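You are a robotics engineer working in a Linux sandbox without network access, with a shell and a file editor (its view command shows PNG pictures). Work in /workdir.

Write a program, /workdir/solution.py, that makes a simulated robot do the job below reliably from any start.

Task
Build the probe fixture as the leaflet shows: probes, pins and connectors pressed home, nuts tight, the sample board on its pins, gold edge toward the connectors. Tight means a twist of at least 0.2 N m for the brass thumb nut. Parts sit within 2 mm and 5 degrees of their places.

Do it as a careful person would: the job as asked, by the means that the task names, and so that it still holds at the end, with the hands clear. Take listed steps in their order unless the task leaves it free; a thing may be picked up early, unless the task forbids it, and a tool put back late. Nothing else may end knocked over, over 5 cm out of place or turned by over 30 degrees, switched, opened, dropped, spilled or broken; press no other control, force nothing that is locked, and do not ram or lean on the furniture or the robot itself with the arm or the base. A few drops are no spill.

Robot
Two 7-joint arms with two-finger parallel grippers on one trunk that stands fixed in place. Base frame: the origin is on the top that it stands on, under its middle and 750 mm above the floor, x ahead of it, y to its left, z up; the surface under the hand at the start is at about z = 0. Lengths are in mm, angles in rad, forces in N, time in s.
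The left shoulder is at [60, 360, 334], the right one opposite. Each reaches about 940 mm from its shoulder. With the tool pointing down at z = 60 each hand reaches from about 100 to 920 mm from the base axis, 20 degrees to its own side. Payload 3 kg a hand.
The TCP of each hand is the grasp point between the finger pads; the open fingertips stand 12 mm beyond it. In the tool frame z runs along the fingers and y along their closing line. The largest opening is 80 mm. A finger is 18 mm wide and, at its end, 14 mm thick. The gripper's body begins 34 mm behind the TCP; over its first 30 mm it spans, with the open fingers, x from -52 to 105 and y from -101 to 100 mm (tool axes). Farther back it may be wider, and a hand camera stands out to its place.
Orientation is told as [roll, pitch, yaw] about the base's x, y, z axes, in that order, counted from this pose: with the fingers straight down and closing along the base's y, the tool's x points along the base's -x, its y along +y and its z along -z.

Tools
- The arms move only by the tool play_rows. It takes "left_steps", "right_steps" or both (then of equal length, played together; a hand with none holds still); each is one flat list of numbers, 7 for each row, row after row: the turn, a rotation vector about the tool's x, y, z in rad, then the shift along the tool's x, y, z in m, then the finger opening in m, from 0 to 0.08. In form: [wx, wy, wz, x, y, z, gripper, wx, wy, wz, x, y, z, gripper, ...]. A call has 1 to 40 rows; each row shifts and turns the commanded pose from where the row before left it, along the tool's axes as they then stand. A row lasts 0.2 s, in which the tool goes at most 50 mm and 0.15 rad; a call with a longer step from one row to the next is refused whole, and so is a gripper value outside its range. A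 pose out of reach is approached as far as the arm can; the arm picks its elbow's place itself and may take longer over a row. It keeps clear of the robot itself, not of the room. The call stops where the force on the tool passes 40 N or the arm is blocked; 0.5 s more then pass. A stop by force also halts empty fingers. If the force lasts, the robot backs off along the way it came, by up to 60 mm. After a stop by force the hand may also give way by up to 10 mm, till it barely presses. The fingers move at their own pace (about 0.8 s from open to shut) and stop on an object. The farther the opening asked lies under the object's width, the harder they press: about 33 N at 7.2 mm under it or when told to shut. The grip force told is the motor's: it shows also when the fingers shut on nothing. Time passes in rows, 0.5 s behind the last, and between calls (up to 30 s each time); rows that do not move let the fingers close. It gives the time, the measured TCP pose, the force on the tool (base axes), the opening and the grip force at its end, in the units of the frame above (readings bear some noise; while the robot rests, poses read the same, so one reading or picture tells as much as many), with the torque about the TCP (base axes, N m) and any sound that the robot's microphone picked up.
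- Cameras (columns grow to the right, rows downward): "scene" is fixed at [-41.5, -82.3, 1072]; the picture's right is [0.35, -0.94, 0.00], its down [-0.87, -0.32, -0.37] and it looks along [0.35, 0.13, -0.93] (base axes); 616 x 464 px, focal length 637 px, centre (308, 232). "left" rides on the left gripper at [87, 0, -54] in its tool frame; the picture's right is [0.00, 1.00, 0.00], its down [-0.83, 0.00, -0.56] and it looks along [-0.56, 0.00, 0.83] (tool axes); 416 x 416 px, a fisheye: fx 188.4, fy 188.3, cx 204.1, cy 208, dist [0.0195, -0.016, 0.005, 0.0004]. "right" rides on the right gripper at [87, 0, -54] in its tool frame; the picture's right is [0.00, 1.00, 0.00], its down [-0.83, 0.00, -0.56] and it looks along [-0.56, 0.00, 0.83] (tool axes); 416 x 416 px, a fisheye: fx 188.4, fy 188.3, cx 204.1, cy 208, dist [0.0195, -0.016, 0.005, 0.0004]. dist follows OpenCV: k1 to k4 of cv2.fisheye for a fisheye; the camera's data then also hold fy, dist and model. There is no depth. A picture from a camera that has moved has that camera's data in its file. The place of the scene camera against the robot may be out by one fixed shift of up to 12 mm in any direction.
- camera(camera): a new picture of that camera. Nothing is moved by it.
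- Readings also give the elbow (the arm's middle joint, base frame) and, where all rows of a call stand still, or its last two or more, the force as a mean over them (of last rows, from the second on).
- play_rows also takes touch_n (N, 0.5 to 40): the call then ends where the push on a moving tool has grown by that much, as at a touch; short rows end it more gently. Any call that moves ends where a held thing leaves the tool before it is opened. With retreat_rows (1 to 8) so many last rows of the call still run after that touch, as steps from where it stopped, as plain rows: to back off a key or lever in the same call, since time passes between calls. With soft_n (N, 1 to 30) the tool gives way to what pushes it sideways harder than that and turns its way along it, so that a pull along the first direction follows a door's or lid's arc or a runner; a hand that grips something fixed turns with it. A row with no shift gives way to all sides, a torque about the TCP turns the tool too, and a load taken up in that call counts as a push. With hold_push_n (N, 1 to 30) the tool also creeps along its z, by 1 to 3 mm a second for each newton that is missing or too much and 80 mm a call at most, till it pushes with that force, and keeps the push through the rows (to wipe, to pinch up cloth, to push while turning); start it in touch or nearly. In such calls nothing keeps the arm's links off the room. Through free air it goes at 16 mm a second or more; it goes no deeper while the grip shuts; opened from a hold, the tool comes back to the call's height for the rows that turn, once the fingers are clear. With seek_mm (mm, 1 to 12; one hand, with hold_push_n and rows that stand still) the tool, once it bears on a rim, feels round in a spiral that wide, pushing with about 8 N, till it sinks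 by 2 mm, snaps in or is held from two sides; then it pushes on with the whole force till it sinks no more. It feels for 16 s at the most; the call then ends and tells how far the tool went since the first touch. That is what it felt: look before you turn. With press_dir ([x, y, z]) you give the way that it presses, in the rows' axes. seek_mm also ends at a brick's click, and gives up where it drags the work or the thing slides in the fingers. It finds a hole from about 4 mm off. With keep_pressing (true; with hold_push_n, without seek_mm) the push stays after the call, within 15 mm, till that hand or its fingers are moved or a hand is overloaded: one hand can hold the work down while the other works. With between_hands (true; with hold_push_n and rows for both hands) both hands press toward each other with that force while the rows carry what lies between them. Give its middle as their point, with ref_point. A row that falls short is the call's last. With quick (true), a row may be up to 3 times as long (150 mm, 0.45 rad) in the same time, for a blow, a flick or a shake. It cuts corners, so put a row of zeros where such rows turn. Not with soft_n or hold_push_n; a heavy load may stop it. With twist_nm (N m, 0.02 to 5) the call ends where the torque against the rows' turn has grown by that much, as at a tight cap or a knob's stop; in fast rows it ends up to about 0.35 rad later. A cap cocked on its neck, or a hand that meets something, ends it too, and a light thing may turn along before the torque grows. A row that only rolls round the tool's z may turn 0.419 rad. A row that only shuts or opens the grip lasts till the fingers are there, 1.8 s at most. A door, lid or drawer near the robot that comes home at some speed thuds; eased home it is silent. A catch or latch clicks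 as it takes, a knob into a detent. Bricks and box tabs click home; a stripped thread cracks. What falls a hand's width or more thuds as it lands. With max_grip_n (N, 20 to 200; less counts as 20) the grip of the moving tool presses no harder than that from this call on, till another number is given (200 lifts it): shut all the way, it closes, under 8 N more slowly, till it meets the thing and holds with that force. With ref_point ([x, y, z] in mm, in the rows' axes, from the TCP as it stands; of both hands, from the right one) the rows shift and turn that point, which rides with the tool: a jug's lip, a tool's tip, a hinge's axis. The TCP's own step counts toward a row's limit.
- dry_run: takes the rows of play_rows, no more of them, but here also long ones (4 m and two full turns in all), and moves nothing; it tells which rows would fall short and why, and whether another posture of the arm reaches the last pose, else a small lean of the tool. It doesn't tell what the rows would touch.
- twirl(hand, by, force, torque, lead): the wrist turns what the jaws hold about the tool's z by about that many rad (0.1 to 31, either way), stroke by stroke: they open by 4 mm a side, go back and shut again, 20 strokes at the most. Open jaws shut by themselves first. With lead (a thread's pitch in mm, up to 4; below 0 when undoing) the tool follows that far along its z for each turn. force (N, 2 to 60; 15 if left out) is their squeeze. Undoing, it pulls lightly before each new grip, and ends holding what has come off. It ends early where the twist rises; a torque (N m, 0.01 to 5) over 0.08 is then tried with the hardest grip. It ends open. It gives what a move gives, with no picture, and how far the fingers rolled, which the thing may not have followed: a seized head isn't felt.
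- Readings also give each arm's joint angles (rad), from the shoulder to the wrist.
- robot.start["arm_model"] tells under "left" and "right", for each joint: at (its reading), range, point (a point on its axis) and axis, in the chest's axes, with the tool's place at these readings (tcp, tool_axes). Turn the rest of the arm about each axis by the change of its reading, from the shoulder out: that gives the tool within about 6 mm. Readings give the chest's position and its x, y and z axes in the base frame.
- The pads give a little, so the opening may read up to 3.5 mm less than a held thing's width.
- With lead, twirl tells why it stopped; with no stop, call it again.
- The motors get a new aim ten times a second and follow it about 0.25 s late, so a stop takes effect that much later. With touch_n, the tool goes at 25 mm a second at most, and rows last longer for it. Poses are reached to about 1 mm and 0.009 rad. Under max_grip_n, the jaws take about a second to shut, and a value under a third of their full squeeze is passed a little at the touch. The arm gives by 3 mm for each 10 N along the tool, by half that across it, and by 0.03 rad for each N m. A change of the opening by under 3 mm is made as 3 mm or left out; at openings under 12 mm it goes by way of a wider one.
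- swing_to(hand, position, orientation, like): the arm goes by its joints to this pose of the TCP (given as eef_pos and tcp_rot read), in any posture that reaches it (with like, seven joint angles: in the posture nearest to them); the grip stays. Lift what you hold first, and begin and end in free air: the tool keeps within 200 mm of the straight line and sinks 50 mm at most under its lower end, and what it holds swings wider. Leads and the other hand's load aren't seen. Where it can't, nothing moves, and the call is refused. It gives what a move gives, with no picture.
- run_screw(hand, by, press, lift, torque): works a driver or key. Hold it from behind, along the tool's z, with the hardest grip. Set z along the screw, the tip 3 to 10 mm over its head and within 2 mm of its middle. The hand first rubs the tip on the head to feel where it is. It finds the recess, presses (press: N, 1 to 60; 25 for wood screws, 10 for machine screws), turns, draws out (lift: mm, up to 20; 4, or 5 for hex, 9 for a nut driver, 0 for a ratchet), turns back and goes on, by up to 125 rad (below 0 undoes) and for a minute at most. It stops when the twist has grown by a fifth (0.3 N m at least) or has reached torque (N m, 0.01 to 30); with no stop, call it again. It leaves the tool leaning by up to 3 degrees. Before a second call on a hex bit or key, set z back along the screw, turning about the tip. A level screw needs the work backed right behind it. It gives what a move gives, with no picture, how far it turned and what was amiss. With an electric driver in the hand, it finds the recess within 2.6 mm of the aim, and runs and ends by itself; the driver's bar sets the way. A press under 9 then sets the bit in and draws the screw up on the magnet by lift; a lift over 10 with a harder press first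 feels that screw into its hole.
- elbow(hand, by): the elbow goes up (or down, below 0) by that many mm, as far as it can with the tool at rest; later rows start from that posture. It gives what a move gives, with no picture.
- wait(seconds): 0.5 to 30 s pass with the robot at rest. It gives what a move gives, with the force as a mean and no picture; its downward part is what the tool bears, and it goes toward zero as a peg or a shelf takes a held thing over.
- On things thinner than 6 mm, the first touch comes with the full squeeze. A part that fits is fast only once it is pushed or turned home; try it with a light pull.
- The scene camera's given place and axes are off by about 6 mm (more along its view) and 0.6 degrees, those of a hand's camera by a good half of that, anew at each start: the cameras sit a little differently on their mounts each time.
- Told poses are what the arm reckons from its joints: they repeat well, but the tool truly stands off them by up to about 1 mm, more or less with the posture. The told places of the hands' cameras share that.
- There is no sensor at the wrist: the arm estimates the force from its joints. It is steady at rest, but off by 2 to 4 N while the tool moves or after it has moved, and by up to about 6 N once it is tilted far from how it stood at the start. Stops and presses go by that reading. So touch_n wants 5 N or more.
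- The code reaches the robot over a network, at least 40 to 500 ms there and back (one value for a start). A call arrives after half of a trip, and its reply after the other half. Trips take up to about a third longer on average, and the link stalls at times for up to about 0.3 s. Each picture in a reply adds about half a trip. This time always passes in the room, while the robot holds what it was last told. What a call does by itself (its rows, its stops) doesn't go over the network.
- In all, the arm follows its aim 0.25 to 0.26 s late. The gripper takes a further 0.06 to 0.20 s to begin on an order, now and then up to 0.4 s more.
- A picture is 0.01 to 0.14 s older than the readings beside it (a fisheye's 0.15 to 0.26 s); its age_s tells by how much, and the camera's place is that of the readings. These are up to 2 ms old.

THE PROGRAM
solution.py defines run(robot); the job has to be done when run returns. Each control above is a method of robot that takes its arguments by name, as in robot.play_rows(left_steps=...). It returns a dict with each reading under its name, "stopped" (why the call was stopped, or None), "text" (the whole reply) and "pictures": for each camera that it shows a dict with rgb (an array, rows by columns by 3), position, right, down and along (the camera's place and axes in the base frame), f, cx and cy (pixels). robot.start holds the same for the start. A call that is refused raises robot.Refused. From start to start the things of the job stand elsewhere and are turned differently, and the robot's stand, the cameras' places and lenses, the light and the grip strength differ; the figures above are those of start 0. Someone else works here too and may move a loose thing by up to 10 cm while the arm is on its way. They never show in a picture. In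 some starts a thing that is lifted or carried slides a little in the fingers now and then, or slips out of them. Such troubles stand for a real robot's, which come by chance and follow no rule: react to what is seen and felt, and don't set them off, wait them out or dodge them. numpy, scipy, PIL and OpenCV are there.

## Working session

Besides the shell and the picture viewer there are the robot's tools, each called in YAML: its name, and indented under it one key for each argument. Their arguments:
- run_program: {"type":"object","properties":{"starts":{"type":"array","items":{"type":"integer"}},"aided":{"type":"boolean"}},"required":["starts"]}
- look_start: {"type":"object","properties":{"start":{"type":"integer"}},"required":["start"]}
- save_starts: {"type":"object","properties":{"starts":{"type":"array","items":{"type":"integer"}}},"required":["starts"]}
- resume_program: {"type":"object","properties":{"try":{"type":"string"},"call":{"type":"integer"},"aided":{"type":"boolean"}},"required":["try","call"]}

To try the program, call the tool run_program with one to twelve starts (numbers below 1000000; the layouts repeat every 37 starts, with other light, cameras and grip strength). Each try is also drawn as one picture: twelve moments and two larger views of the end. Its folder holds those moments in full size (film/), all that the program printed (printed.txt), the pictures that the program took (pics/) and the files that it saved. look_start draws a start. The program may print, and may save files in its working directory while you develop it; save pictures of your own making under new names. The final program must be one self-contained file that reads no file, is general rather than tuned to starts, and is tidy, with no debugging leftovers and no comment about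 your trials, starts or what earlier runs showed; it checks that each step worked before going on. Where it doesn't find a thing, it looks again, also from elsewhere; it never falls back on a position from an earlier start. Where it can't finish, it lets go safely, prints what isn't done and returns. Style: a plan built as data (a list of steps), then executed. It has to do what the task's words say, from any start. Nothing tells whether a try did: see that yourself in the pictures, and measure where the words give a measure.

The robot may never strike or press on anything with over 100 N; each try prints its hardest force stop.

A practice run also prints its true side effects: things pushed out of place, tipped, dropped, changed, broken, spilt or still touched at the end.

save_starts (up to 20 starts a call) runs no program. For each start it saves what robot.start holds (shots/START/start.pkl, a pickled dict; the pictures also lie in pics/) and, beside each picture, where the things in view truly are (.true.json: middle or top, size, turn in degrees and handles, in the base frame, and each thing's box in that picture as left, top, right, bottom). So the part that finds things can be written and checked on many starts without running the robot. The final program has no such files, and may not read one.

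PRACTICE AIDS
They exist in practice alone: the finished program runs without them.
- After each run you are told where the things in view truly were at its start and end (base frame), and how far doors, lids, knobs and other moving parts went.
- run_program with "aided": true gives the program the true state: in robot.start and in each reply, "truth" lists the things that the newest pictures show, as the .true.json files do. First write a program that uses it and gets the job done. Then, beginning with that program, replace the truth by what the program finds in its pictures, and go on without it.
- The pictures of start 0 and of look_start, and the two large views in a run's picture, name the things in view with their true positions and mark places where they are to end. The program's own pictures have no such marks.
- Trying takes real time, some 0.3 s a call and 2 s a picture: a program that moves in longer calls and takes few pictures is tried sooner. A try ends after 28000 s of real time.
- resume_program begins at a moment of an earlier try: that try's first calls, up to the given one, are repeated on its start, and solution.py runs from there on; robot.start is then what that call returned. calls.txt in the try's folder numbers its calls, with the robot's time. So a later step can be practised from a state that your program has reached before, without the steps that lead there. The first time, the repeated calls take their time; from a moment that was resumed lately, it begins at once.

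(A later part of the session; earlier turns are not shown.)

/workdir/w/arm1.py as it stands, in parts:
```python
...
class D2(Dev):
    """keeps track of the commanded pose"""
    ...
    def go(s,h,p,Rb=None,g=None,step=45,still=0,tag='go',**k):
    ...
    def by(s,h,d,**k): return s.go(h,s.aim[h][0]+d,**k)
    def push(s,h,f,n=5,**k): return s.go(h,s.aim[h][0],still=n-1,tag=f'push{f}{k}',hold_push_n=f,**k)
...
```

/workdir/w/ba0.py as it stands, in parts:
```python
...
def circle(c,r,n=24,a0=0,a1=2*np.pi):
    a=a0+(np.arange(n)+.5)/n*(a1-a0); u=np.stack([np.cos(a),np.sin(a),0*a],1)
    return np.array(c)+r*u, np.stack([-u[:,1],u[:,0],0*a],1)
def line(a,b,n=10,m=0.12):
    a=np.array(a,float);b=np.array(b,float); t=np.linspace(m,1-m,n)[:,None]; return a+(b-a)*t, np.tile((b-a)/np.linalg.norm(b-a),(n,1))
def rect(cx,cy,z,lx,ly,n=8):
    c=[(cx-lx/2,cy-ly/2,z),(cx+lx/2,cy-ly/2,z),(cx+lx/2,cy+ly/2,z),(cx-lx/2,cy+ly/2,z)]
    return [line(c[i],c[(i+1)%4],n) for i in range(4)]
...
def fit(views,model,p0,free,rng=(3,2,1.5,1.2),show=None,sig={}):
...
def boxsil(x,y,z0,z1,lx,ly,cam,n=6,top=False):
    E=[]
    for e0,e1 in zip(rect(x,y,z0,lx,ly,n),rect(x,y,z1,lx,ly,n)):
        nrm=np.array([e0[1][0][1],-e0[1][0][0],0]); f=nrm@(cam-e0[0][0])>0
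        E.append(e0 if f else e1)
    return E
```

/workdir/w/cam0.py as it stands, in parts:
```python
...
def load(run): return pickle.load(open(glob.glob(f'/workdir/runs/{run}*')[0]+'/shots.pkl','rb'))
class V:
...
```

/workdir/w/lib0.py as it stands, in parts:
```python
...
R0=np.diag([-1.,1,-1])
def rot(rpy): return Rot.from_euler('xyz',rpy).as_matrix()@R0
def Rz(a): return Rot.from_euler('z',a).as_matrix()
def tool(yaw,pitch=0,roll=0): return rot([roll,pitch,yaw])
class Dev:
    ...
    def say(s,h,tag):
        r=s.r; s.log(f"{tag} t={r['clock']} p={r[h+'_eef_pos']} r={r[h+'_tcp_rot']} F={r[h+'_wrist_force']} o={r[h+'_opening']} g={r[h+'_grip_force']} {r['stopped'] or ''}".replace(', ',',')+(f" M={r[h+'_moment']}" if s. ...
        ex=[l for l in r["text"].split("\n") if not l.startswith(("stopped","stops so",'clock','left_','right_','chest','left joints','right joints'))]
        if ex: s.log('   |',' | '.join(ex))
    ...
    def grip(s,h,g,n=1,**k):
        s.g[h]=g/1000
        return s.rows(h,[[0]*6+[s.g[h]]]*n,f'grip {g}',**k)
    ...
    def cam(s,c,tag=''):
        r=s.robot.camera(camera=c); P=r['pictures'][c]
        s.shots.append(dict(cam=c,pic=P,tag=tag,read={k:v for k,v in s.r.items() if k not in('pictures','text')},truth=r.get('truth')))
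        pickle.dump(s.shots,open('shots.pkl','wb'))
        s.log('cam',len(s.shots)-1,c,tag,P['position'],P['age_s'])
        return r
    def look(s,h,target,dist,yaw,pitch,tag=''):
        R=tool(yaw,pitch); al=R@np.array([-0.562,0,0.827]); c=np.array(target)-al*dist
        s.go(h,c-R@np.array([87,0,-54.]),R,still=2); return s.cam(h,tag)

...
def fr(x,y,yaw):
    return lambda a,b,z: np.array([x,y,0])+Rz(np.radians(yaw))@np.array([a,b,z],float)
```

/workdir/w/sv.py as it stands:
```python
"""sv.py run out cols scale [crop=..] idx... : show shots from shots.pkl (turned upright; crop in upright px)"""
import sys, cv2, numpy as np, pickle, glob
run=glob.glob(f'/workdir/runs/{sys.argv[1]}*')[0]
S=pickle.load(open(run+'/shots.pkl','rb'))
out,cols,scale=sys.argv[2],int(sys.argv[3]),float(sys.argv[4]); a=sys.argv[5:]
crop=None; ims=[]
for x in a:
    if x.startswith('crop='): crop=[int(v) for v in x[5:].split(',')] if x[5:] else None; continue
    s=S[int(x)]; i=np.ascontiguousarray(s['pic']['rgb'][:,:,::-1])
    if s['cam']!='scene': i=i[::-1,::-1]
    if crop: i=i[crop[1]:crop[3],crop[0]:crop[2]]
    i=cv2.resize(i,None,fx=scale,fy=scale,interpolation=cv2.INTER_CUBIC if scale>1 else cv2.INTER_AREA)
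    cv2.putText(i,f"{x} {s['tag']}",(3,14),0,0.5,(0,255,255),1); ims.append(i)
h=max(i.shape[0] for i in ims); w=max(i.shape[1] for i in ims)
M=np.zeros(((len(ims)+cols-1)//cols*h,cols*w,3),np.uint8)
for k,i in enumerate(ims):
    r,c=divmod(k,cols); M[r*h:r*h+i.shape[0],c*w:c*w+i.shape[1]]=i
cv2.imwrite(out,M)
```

View /workdir/w/m.png

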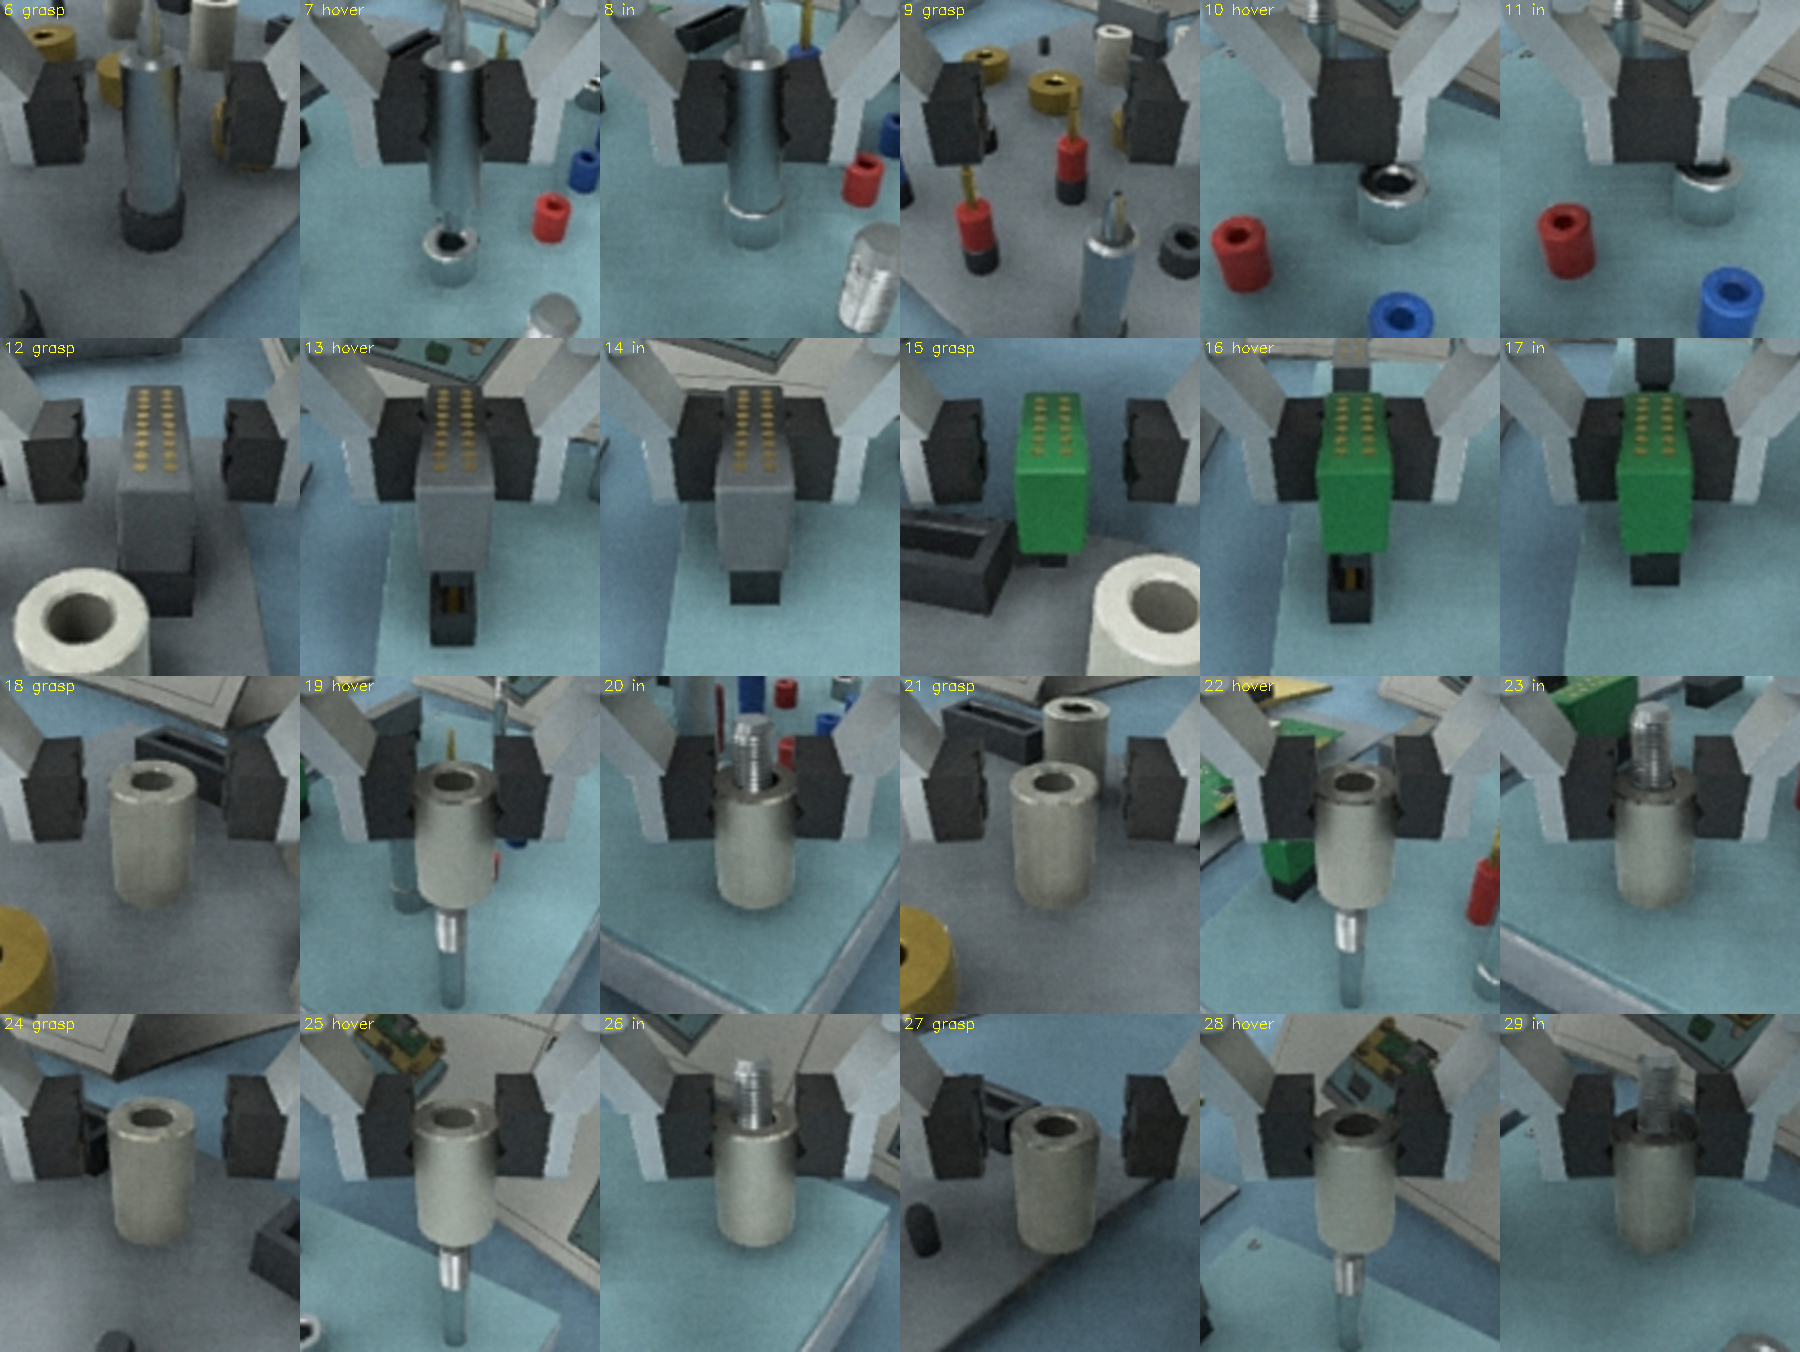

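```bash
cd /workdir; sed -i 's/("stopped",/("stopped","stops so",/' w/lib0.py
cat > w/t5.py <<'E'
import sys; sys.path.insert(0,'w')
from ba0 import *
S=load('005'); he=['e%d'%i for i in range(6)]
views=[V(S[i]['pic']) for i in (24,25,22,23)]
def m(p,cam):
    E=rect(0,0,0,p['lx'],p['ly'],14)
    for s in(-1,1):
        E.append(circle((s*56,0,0),p['rp'],16))
        for t in(-1,1): E.append(circle((s*86,t*38,0),p['rc'],12))
        for t in(-1,0,1): E.append(circle((t*28,s*17,0),p['rq'],8))
    return E
p=dict(x=403,y=441,z=21,rx=0,ry=-9,yaw=-176,lx=204,ly=104,rp=6.5,rc=4.5,rq=2.5,**{k:0 for k in he})
pose=['x','y','z','rx','ry','yaw']
p=fit(views[:2],m,p,pose,(8,6,5,4))
p=fit(views,m,p,pose+he,(4,3,2),sig=dict(e0=1,e1=1,e2=1,e3=6,e4=6,e5=6))
p=fit(views,m,p,list(p),(2,1.5),sig=dict(e0=1,e1=1,e2=1,e3=6,e4=6,e5=6))
p.update(hy=47,hl=42,hw=9,hh=14)
def m2(p,cam): return boxsil(0,p['hy'],0,p['hh'],p['hl'],p['hw'],cam)+boxsil(0,-p['hy'],0,p['hh'],p['hl'],p['hw'],cam)
p=fit(views,m2,p,['hy','hl','hw','hh'],(4,3,2,1.5))
fit(views,lambda p,c:m(p,c)+m2(p,c),p,['x'],(1.5,),('w/m.png',[0,1],3))
q=dict(x=332,y=311,z=21,yaw=6,lx=136,ly=56,r=2.7,hx=56,**{k:p[k] for k in he})
def m3(p,cam): return rect(0,0,0,p['lx'],p['ly'],14)+[circle((s*p['hx'],0,0),p['r'],10) for s in(-1,1)]
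q=fit(views[2:],m3,q,['x','y','z','yaw'],(5,4,3))
q=fit(views[2:],m3,q,['x','y','z','yaw','lx','ly','r','hx'],(2,1.5))
q.update(kx=0,ky=0,kl=28,kw=28,kh=16)
q=fit(views[2:],lambda p,c:boxsil(p['kx'],p['ky'],0,p['kh'],p['kl'],p['kw'],c,10),q,['kx','ky','kl','kw','kh'],(5,4,3,2,1.5))
fit(views[2:],lambda p,c:m3(p,c)+boxsil(p['kx'],p['ky'],0,p['kh'],p['kl'],p['kw'],c,10),q,['x'],(1.5,),('w/m2.png',[0,1],3.5))
cv2.imwrite('w/m.png',np.vstack([cv2.imread('w/m.png'),cv2.imread('w/m2.png')]))
E
python3 w/t5.py
```

```text
n 357 med 0.543 x=400.26(0.06) y=442.29(0.06) z=17.53(0.10) rx=0.20(0.15) ry=-8.63(0.10) yaw=-175.56(0.05)
n 511 med 0.167 x=401.63(0.08) y=442.21(0.09) z=6.96(0.68) rx=0.45(0.13) ry=-8.05(0.06) yaw=-175.86(0.06) e0=0.80(0.16) e1=1.31(0.10) e2=-0.05(0.09) e3=1.08(0.21) e4=-6.04(0.50) e5=9.57(0.64)
n 509 med 0.138 x=401.55(0.07) y=442.32(0.08) z=6.09(0.53) rx=0.58(0.12) ry=-8.04(0.06) yaw=-175.88(0.05) lx=203.97(0.15) ly=104.40(0.14) rp=6.48(0.05) rc=4.35(0.04) rq=2.43(0.04) e0=0.87(0.13) e1=1.34(0.09) e2=-0.05(0.09) e3=1.23(0.18) e4=-6.52(0.40) e5=10.33(0.49)
n 128 med 0.216 hy=45.11(0.08) hl=42.58(0.16) hw=9.02(0.18) hh=12.62(0.18)
n 615 med 0.154 x=401.54(0.03)
n 65 med 0.317 x=333.82(0.10) y=310.53(0.09) z=23.36(0.33) yaw=5.24(0.17)
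n 63 med 0.152 x=332.51(0.16) y=310.56(0.08) z=24.19(0.38) yaw=5.31(0.15) lx=132.97(0.42) ly=55.51(0.21) r=2.27(0.19) hx=56.13(0.27)
n 43 med 0.114 kx=0.52(0.21) ky=1.37(0.12) kl=26.86(0.42) kw=27.92(0.32) kh=15.20(0.96)
n 98 med 0.202 x=332.51(0.05)
```

View /workdir/w/m.png

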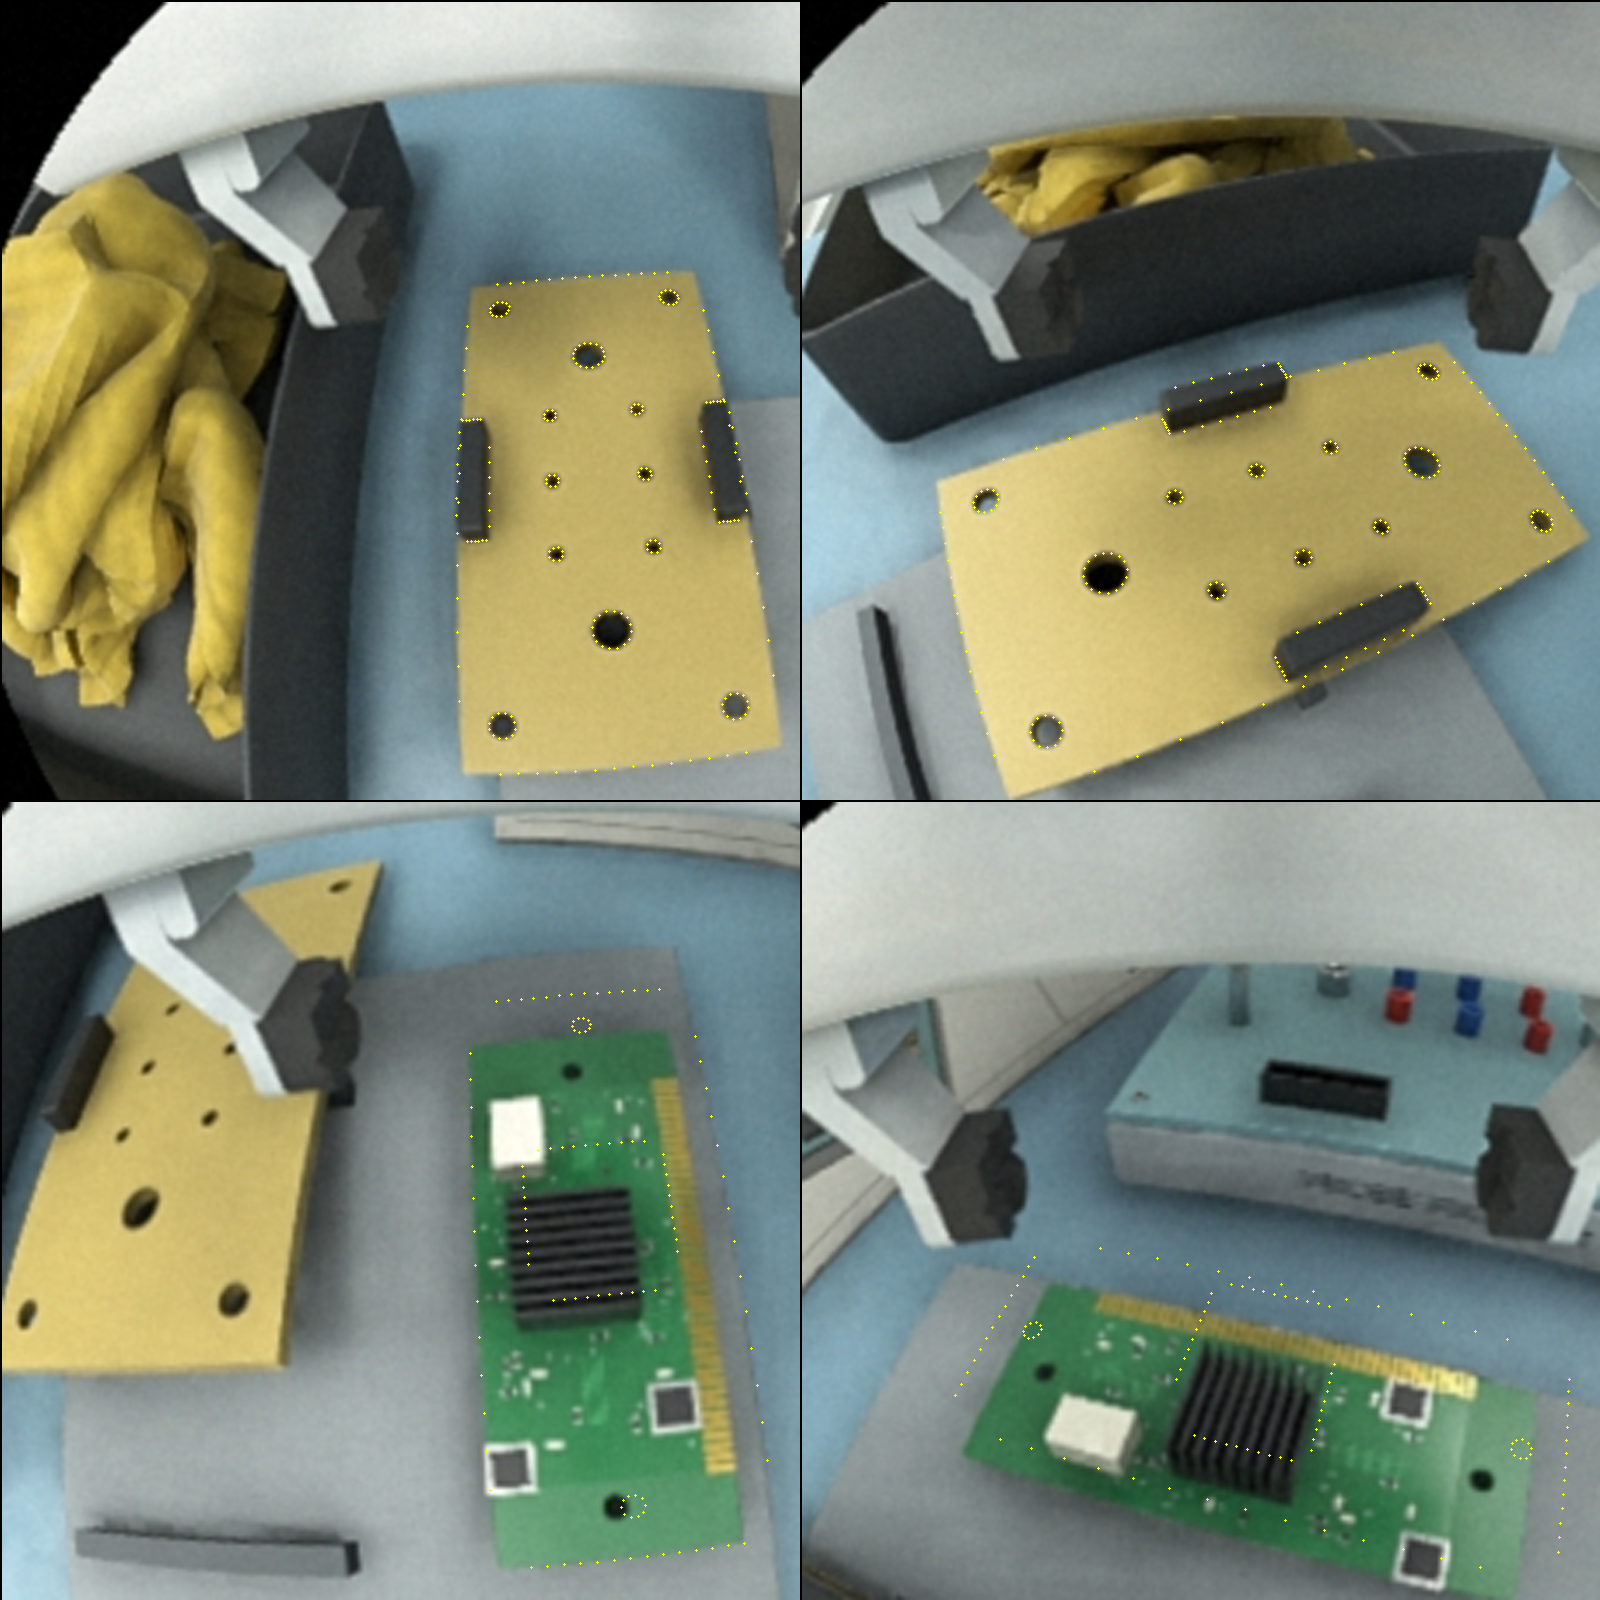

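```bash
cd /workdir; cat > w/t6.py <<'E'
import sys; sys.path.insert(0,'w')
import ba0
from ba0 import *
from lib0 import rot
ba0.inview=lambda v,uv: np.ones(len(uv),bool)
S=load('005'); p0=pickle.load(open('w/p0.pkl','rb')); he=['e%d'%i for i in range(6)]
def toolview(s):
    P=dict(s['pic']); h=s['cam']; R=rot(s['read'][h+'_tcp_rot']); p=np.array(s['read'][h+'_eef_pos'])
    P['position']=R.T@(P['position']-p)
    for k in('right','down','along'): P[k]=R.T@P[k]
    v=V(P); v.o=s['read'][h+'_opening']; return v
vs=[toolview(s) for s in S]
for h in('right','left'):
    a=np.array([np.r_[v.c0,Rot.from_matrix(v.R0@vs[0].R0.T).as_rotvec()*1000] for v,s in zip(vs,S) if s['cam']==h]); print(h,a.mean(0).round(2),a.std(0).round(2))
views=[vs[i] for i in(2,3,4,5,7,9,13,14,15)]
cur={}
class W(list):
    def __iter__(s):
        for v in list.__iter__(s): cur['o']=v.o; yield v
def m(p,cam):
    o=cur['o']/2; E=[]
    for s in(-1,1):
        yi,yo=s*o,s*(o+p['th']); yo2=s*(o+p['th2'])
        E+=[line((p['xn'],yi,p['zb']),(p['xn'],yo2,p['zb']),6,.2),line((p['xn'],yo,p['zt']),(p['xn'],yo2,p['zb']),8),line((p['xf'],yi,p['zt']),(p['xf'],yo,p['zt']),6,.2),line((p['xf'],yo,p['zt']),(p['xn'],yo,p['zt']),6,.2)]
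        if o>5: E+=[line((p['xf'],yi,p['zt']),(p['xf'],yi,p['zt']+6),3,.3),line((p['xn'],yi,p['zb']),(p['xn']-6,yi,p['zb']),3,.3)]
    return E
p=dict(x=0,y=0,yaw=0,xn=8.75,xf=-8.75,zt=-5.5,zb=12.2,th=9,th2=9,**{k:p0[k] for k in he})
p=fit(W(views),m,p,['x','y','z'] if p.setdefault('z',0)==0 else 0,(4,3,2))
p=fit(W(views),m,p,['x','y','z','yaw','th','th2','zt'],(2,1.5,1.5))
cur['o']=80
fit(W(views),m,p,['x'],(1.5,),('w/m.png',[3,7],4))
E
python3 w/t6.py
```

```text
right [ 8.637e+01 -7.500e-01 -5.337e+01  1.400e+00  3.010e+00  6.000e-02] [0.62 0.53 0.19 1.22 1.98 1.54]
left [ 86.47   0.15 -53.22   1.93   2.9   -0.74] [0.12 0.19 0.17 1.02 0.23 1.  ]
n 425 med 0.518 x=0.48(0.07) y=-0.90(0.03) z=-0.70(0.05)
n 415 med 0.307 x=0.42(0.12) y=-0.84(0.02) z=-1.51(0.10) yaw=0.26(0.08) th=8.33(0.07) th2=9.70(0.09) zt=-4.82(0.09)
n 407 med 0.307 x=0.40(0.05)
```

View /workdir/w/m.png

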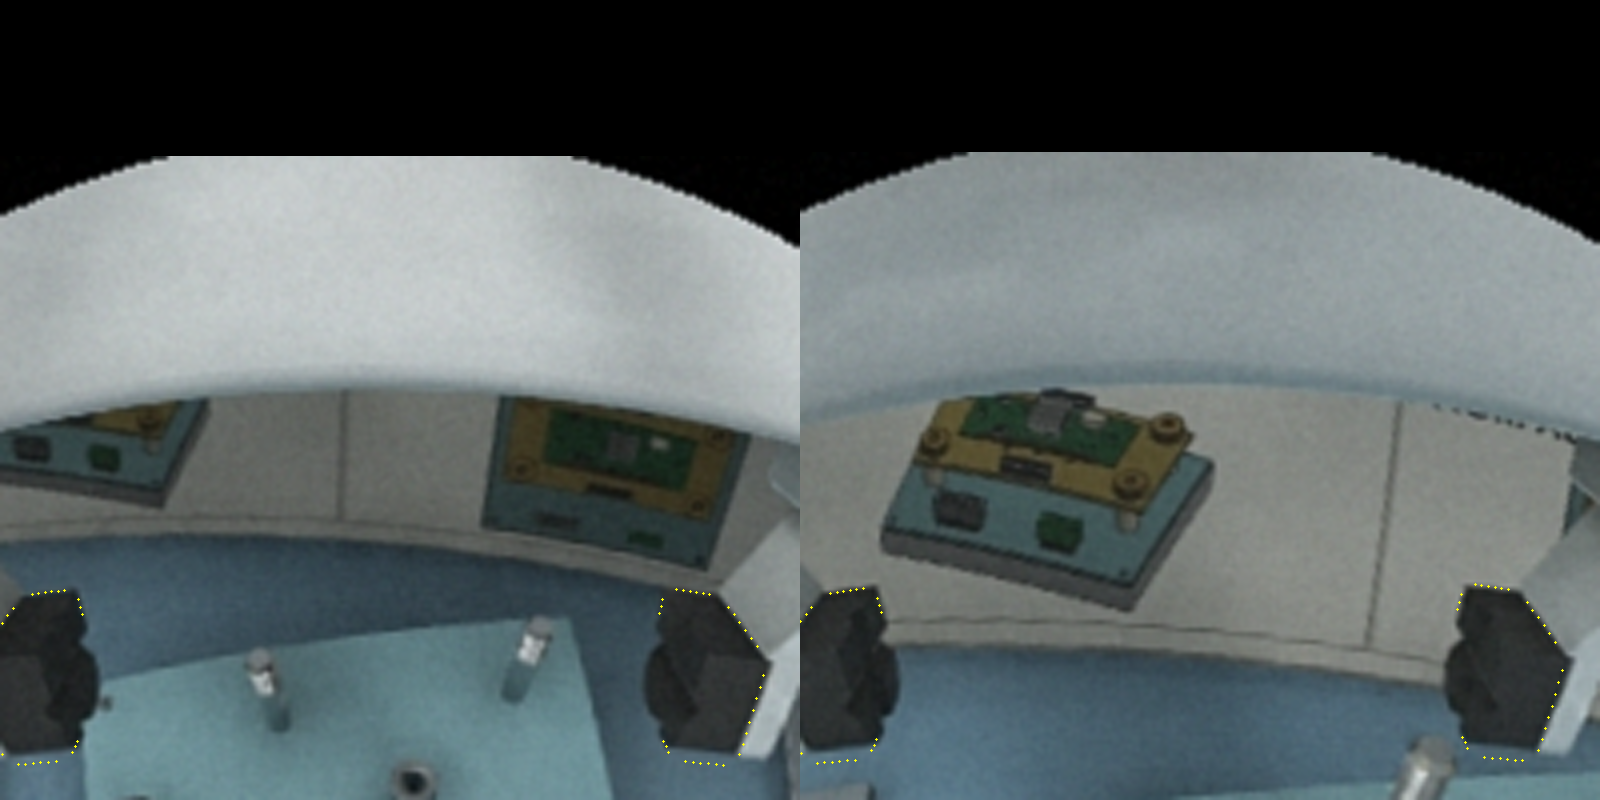

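```bash
cd /workdir; cat > w/t7.py <<'E'
import sys; sys.path.insert(0,'w')
from cam0 import *
from lib0 import rot
np.set_printoptions(suppress=True,precision=2,linewidth=200)
for run,idx in(('005',[2,5,6,7,8,9,10,11,12,16,18,20,21,22,23,24,25]),('007',[2,5,14,17,20,23,26])):
  S=load(run)
  for i in idx:
    s=S[i];P=s['pic']; h=s['cam']; R=rot(s['read'][h+'_tcp_rot']); p=np.array(s['read'][h+'_eef_pos'])
    c=R.T@(P['position']-p); Rc=np.array([P['right'],P['down'],P['along']])@R
    N=np.array([[0,1,0],[-.8271,0,-.5620],[-.5620,0,.8271]])
    print(i,h[0],np.array(s['read'][h+'_tcp_rot']),c,'world',R@(c-[86.6,0,-53.3]),Rot.from_matrix(Rc.T@N).as_rotvec()*1000)
E
python3 w/t7.py
```

```text
2 r [ 0.  0. -0.] [ 86.2   -0.97 -53.4 ] world [ 0.4  -0.97  0.1 ] [-0.47 -0.72  0.6 ]
5 r [-0.    0.55 -0.01] [ 86.18  -1.23 -53.3 ] world [ 0.35 -1.23 -0.21] [-2.23 -0.8   1.52]
6 r [0.  0.3 0.8] [ 87.14  -0.99 -53.33] world [ 0.36 -1.05  0.19] [-2.42  0.04  0.94]
7 r [0.   0.3  1.57] [ 87.58  -0.35 -52.84] world [ 0.35 -1.07 -0.15] [ 0.33 -0.87  1.37]
8 r [0.   0.   1.57] [ 87.62  -0.12 -53.45] world [ 0.12 -1.01  0.15] [ 0.3  -2.14  2.21]
9 r [0. 0. 0.] [ 86.1   -1.04 -53.5 ] world [ 0.5  -1.04  0.2 ] [-1.71 -0.4   1.66]
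10 r [ 0.01  0.3  -0.8 ] [ 85.72  -0.85 -53.7 ] world [ 0.06 -1.28  0.12] [-0.68  0.52  0.42]
11 r [-0.    0.3  -1.57] [ 85.65   0.38 -53.2 ] world [ 0.38 -0.87 -0.38] [-0.2  -0.05  1.  ]
12 r [ 0.   -0.01 -1.57] [ 85.63   0.25 -53.33] world [ 0.26 -0.97  0.03] [0.28 0.4  1.3 ]
16 r [-0.01 -0.   -0.  ] [ 85.79  -0.79 -53.67] world [ 0.81 -0.79  0.37] [0.23 0.19 1.07]
18 r [-0.01  0.    0.  ] [ 86.61  -1.   -53.22] world [-0.01 -1.   -0.07] [-4.51 -3.29  2.62]
20 r [0.   0.   1.57] [ 87.66  -0.03 -53.74] world [ 0.03 -1.06  0.44] [ 1.01 -0.84  4.63]
21 r [ 0.01 -0.   -1.3 ] [ 85.66  -0.24 -53.27] world [ 0.02 -0.97 -0.03] [-0.74  1.32 -1.59]
22 l [0.  0.3 0. ] [ 86.45   0.3  -53.44] world [0.18 0.3  0.09] [-2.13 -1.26  2.33]
23 l [ 0.   0.1 -1.2] [ 86.56   0.36 -53.28] world [ 0.35  0.09 -0.02] [-0.42  0.79  0.51]
24 l [-0.   0.3 -0. ] [ 86.28   0.06 -52.97] world [ 0.21  0.06 -0.41] [-0.99 -1.55  1.77]
25 l [-0.   0.1  1.2] [ 86.58  -0.1  -53.18] world [ 0.1  -0.03 -0.12] [-1.92 -1.78  2.39]
2 r [ 0.  -0.   0.7] [ 87.14  -0.84 -53.45] world [ 0.13 -0.99  0.15] [-1.12 -0.6   1.15]
5 r [ 0.   -0.01  0.7 ] [ 86.98  -1.01 -53.59] world [ 0.36 -1.02  0.28] [-0.22 -0.5   1.82]
14 r [ 0.   -0.01  0.14] [ 86.73  -1.14 -53.54] world [ 0.02 -1.14  0.23] [-1.16 -1.01  0.8 ]
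17 r [0.   0.   0.14] [ 86.49  -1.21 -53.5 ] world [ 0.28 -1.19  0.2 ] [-0.4  -0.96  2.07]
20 r [0.  0.  0.7] [ 86.96  -1.18 -53.3 ] world [ 0.49 -1.14  0.  ] [-1.22 -1.05  2.04]
23 r [ 0.   -0.01  0.7 ] [ 87.16  -0.85 -53.44] world [ 0.11 -1.01  0.13] [ 0.52 -1.54  0.89]
26 r [0.  0.  0.7] [ 86.94  -0.77 -53.3 ] world [ 0.24 -0.81  0.  ] [-0.62 -0.93  1.97]
```

```bash
cd /workdir
cat > solution.py <<'E'
import sys; sys.path.insert(0,'/workdir/w')
from arm1 import *
def run(robot):
    d=D2(robot); d.M=True
    T=fr(262.05,-104.24,-1.85); B=fr(316.9,129.8,-172.0); Z=np.array([0,0,1.]); yb=np.radians(-172)
    d.go('right',[330,-200,200],tool(0),g=80)
    h='left'; BL=fr(316,130,-172.0)
    def pick(p,R,g,top=140):
        p=np.array(p,float)
        d.go(h,[p[0],p[1],top],R,g=g); d.go(h,p-R[:,2]*30,R); d.go(h,p,R,step=12); d.cam(h,'grasp')
        d.grip(h,0); d.go(h,p+Z*20,R,step=8); d.go(h,[p[0],p[1],top],R)
    R=tool(-0.9)
    d.go(h,[300,100,220],R)
    d.go(h,[300,-150,200],R)
    pick([235.4,-203.4,45],R,30)
    p=BL(-56,20,72); d.go(h,[p[0],p[1],140],R); d.go(h,p+Z*16,R,step=20); d.cam(h,'hover'); d.go(h,p-Z*2,R,step=3,touch_n=6); d.push(h,26,seek_mm=3); d.grip(h,20); d.by(h,Z*70,step=20)
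    Rp=Rot.from_euler('xyz',[0.3,-8.6,-175.8],degrees=True).as_matrix(); c=np.array([403,441,25])-3.5*Rp[:,2]
    G=np.diag([1.,-1,-1])
    d.go(h,[380,380,160],Rp@G)
    pick(c+Rp@[0,45,13.5],Rp@G,28,150); d.cam(h,'held')
    Rb=Rz(yb); R=Rb@G
    d.go(h,BL(0,65,150),R); d.go(h,BL(0,65,70+13.5+34),R,step=15,still=2); d.cam(h,'hover'); d.cam('right','side')
    r=d.go(h,BL(0,65,70+13.5-2),R,step=4,touch_n=6); d.cam(h,'touch')
    d.push(h,10,seek_mm=3); d.cam(h,'in')
    d.grip(h,24); d.by(h,Z*60,step=20); d.go(h,[380,380,200],tool(0),g=80)
    d.look('right',B(0,0,60),200,0.3,0.2,'done')
E
```

```text
(no output)
```

resume_program:
  try: "runs/007_start0"
  call: 150
  aided: true

```text
start 0: the program ran to its end; ended at 324 s after 39 calls; force stops 2, the hardest at 40 N; side effects: none; picture: runs/008_start0/film.png
truly, at the start (base frame, mm): fixture base middle [316.0, 130.0, 40.0], turned -172.0 degrees; white spacer middle [412.0, -135.0, 22.0], turned 73.0 degrees; white spacer middle [377.0, -108.0, 22.0], turned -92.0 degrees; white spacer middle [375.0, -158.0, 22.0], turned -92.0 degrees; white spacer middle [398.0, -227.0, 22.0], turned -39.0 degrees; guide plate middle [403.0, 441.0, 25.0], turned -176.0 degrees; green sample board middle [332.0, 311.0, 28.0], turned 6.0 degrees; red probe middle [237.0, -153.0, 32.0], turned -92.0 degrees; blue probe middle [240.0, -53.0, 32.0], turned -92.0 degrees; red probe middle [283.0, -155.0, 32.0], turned -92.0 degrees; blue probe middle [239.0, -103.0, 32.0], turned -92.0 degrees; blue probe middle [285.0, -105.0, 32.0], turned -92.0 degrees; red probe middle [286.0, -55.0, 32.0], turned -92.0 degrees; locating pin middle [235.0, -203.0, 38.0], turned -92.0 degrees; locating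 pin middle [281.0, -205.0, 38.0], turned -92.0 degrees; grey connector middle [423.0, -89.0, 25.0], turned -92.0 degrees
truly, at the end (base frame, mm): fixture base middle [316.0, 130.0, 40.0], turned -172.0 degrees; guide plate middle [320.0, 110.0, 73.0], turned -172.0 degrees; green sample board middle [332.0, 311.0, 28.0], turned 6.0 degrees; red probe middle [237.0, -153.0, 32.0], turned -92.0 degrees; blue probe middle [240.0, -53.0, 32.0], turned -92.0 degrees; red probe middle [283.0, -155.0, 32.0], turned -92.0 degrees; blue probe middle [239.0, -103.0, 32.0], turned -92.0 degrees; blue probe middle [316.0, 127.0, 59.0], turned -93.0 degrees; red probe middle [289.0, 123.0, 59.0], turned -93.0 degrees; locating pin middle [235.0, -203.0, 38.0], turned -92.0 degrees; locating pin middle [263.0, 103.0, 65.0], turned -93.0 degrees; grey connector middle [352.0, 202.0, 51.0], turned -172.0 degrees; green connector middle [262.0, 189.0, 51.0], turned -172.0 degrees; brass thumb nut middle [332.0, -56.0, 15.0], turned -92.0 degrees; brass thumb nut middle [331.0, -106.0, 15.0], turned -92.0 degrees; brass thumb nut middle [329.0, -156.0, 15.0], turned -92.0 degrees
```

```bash
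cd /workdir; cat > w/lg.sh <<'E'
#!/bin/bash
cut -c1-250 /workdir/runs/$1*/log.txt | sed 's/; the commanded.*M=/ M=/; s/; the commanded.*//; s/stopped in row//; s/(right hand)://; s/(left hand)://; s/the force on the tool changed by as much as was asked/TOUCH/'
E
chmod +x w/lg.sh; w/lg.sh 008 | tail -32; python3 w/sv.py 008 w/m.png 3 1.5 2 3 4 6 7 8
```

```text
go [ 235.4 -203.4  140. ] t=273.2 p=[300.3,-57.2,207.2] r=[-0.021,-0.026,-0.882] F=[-1.3,21.9,0.6] o=0.0 g=25.7  M=[-1.5, 0.04, 0.31]
   | left hand out of reach, approached as far as the arm can: row 1 (row 1: the arm would meet the other arm; short by 29.0 mm and 0.0 rad)
go [374.2 118.  140. ] t=276.4 p=[429.7,238.4,199.3] r=[0.0,0.002,-0.902] F=[-0.6,0.5,-1.2] o=0.0 g=25.8  M=[-0.13, 0.09, 0.04]
go [374.2 118.   88. ] t=278.2 p=[422.6,222.1,139.5] r=[0.0,0.002,-0.902] F=[0.1,0.5,0.4] o=0.0 g=25.3  M=[-0.14, 0.04, 0.07]
cam 1 left hover [369.6 289.9 192.8] 0.208
go [374.2 118.   70. ] t=281.5 p=[416.9,210.3,115.0] r=[0.0,0.002,-0.902] F=[0.7,1.3,0.4] o=0.0 g=25.6  M=[-0.18, 0.15, 0.05]
push26{'seek_mm': 3} [379.  128.2  75. ] t=287.6 p=[417.0,210.0,46.5] r=[0.0,-0.001,-0.903] F=[0.2,0.4,0.3] o=0.0 g=0.1  5  the force on the tool passed its limit at 40 N (the readings are from after the stop)
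grip 20 t=288.8 p=[417.1,210.1,46.4] r=[0.0,-0.001,-0.903] F=[0.0,0.5,0.1] o=20.1 g=0.0  M=[-0.04, 0.1, -0.02]
go [417.  210.  116.5] t=290.4 p=[416.7,209.4,116.8] r=[0.002,-0.001,-0.903] F=[-0.5,-0.2,-1.2] o=20.1 g=0.0  M=[-0.14, 0.07, -0.02]
go [380. 380. 160.] t=293.0 p=[380.2,380.8,159.4] r=[-0.004,0.15,0.077] F=[0.1,-0.4,-0.6] o=20.1 g=0.0  M=[0.0, -0.01, 0.02]
go [407.8 396.3 150. ] t=294.5 p=[408.9,396.2,149.6] r=[-0.004,0.15,0.075] F=[0.4,-1.2,-1.4] o=27.9 g=0.0  M=[0.09, 0.09, -0.04]
go [412.3 396.8  64.8] t=295.7 p=[412.5,397.3,65.1] r=[-0.004,0.152,0.075] F=[-0.4,-0.6,-1.2] o=27.9 g=0.1  M=[-0.08, -0.06, -0.03]
go [407.8 396.3  35.1] t=297.1 p=[408.0,396.1,34.7] r=[-0.004,0.15,0.075] F=[-0.9,-0.5,-2.5] o=27.9 g=0.0  M=[-0.02, -0.08, 0.06]
cam 2 left grasp [330.5 390.2 100.3] 0.208
grip 0 t=299.4 p=[408.1,395.9,34.9] r=[-0.004,0.15,0.075] F=[-0.4,-1.0,-2.4] o=9.9 g=33.3  M=[-0.01, -0.07, 0.0]
go [407.8 396.3  55.1] t=300.8 p=[407.5,395.8,54.7] r=[-0.007,0.15,0.075] F=[-0.1,-0.5,-4.0] o=9.9 g=33.0  M=[-0.15, -0.08, -0.11]
go [407.8 396.3 150. ] t=302.3 p=[407.7,397.4,150.3] r=[-0.007,0.15,0.075] F=[-0.1,0.5,-3.2] o=9.9 g=32.9  M=[-0.2, -0.03, 0.1]
cam 3 left held [330.8 391.5 215.3] 0.183
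go [325.   65.6 150. ] t=305.9 p=[324.5,67.2,150.7] r=[-0.003,0.004,0.133] F=[0.1,-0.8,-2.3] o=9.9 g=33.0  M=[-0.2, 0.07, -0.05]
go [325.   65.6 117.5] t=307.8 p=[323.8,66.7,118.0] r=[-0.002,0.004,0.131] F=[1.2,-0.5,-3.2] o=9.9 g=33.0  M=[-0.14, 0.07, 0.06]
cam 4 left hover [238.4  55.6 171.3] 0.198
cam 5 right side [ 243.4 -200.8  252.7] 0.175
go [325.   65.6  81.5] t=311.0 p=[324.7,66.3,98.5] r=[-0.003,0.004,0.133] F=[-0.1,-0.6,-2.6] o=9.9 g=32.6  7  TOUCH
cam 6 left touch [239.4  55.1 151.9] 0.196
push10{'seek_mm': 3} [324.7  66.3  98.5] t=314.6 p=[325.1,65.2,83.0] r=[0.012,-0.002,0.138] F=[-0.2,0.1,-4.3] o=9.9 g=33.3  5  it sank and bears again,or is held from two sides M=[
   | the left tool went since the first touch: [0.1, -1.1, -14.7]
cam 7 left in [239.4  52.5 135.9] 0.184
grip 24 t=316.3 p=[325.3,65.1,83.1] r=[0.012,-0.002,0.138] F=[-0.1,0.2,-2.5] o=23.8 g=0.0  M=[-0.07, 0.15, -0.01]
go [325.1  65.2 143. ] t=317.7 p=[324.6,65.1,142.6] r=[0.012,-0.002,0.138] F=[-0.1,-0.9,-1.3] o=23.8 g=0.0  M=[0.08, 0.02, 0.0]
go [380. 380. 200.] t=320.9 p=[379.8,378.5,199.9] r=[-0.003,0.0,0.005] F=[-0.4,-0.5,0.0] o=79.9 g=0.0  M=[-0.02, -0.01, -0.01]
go [314.3 129.  174.2] t=323.7 p=[314.2,129.5,171.7] r=[-0.003,0.202,0.295] F=[2.5,-0.4,1.0] o=79.6 g=0.0  M=[-0.02, 0.18, -0.1]
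cam 8 right done [243.5 106.8 241.2] 0.18
```

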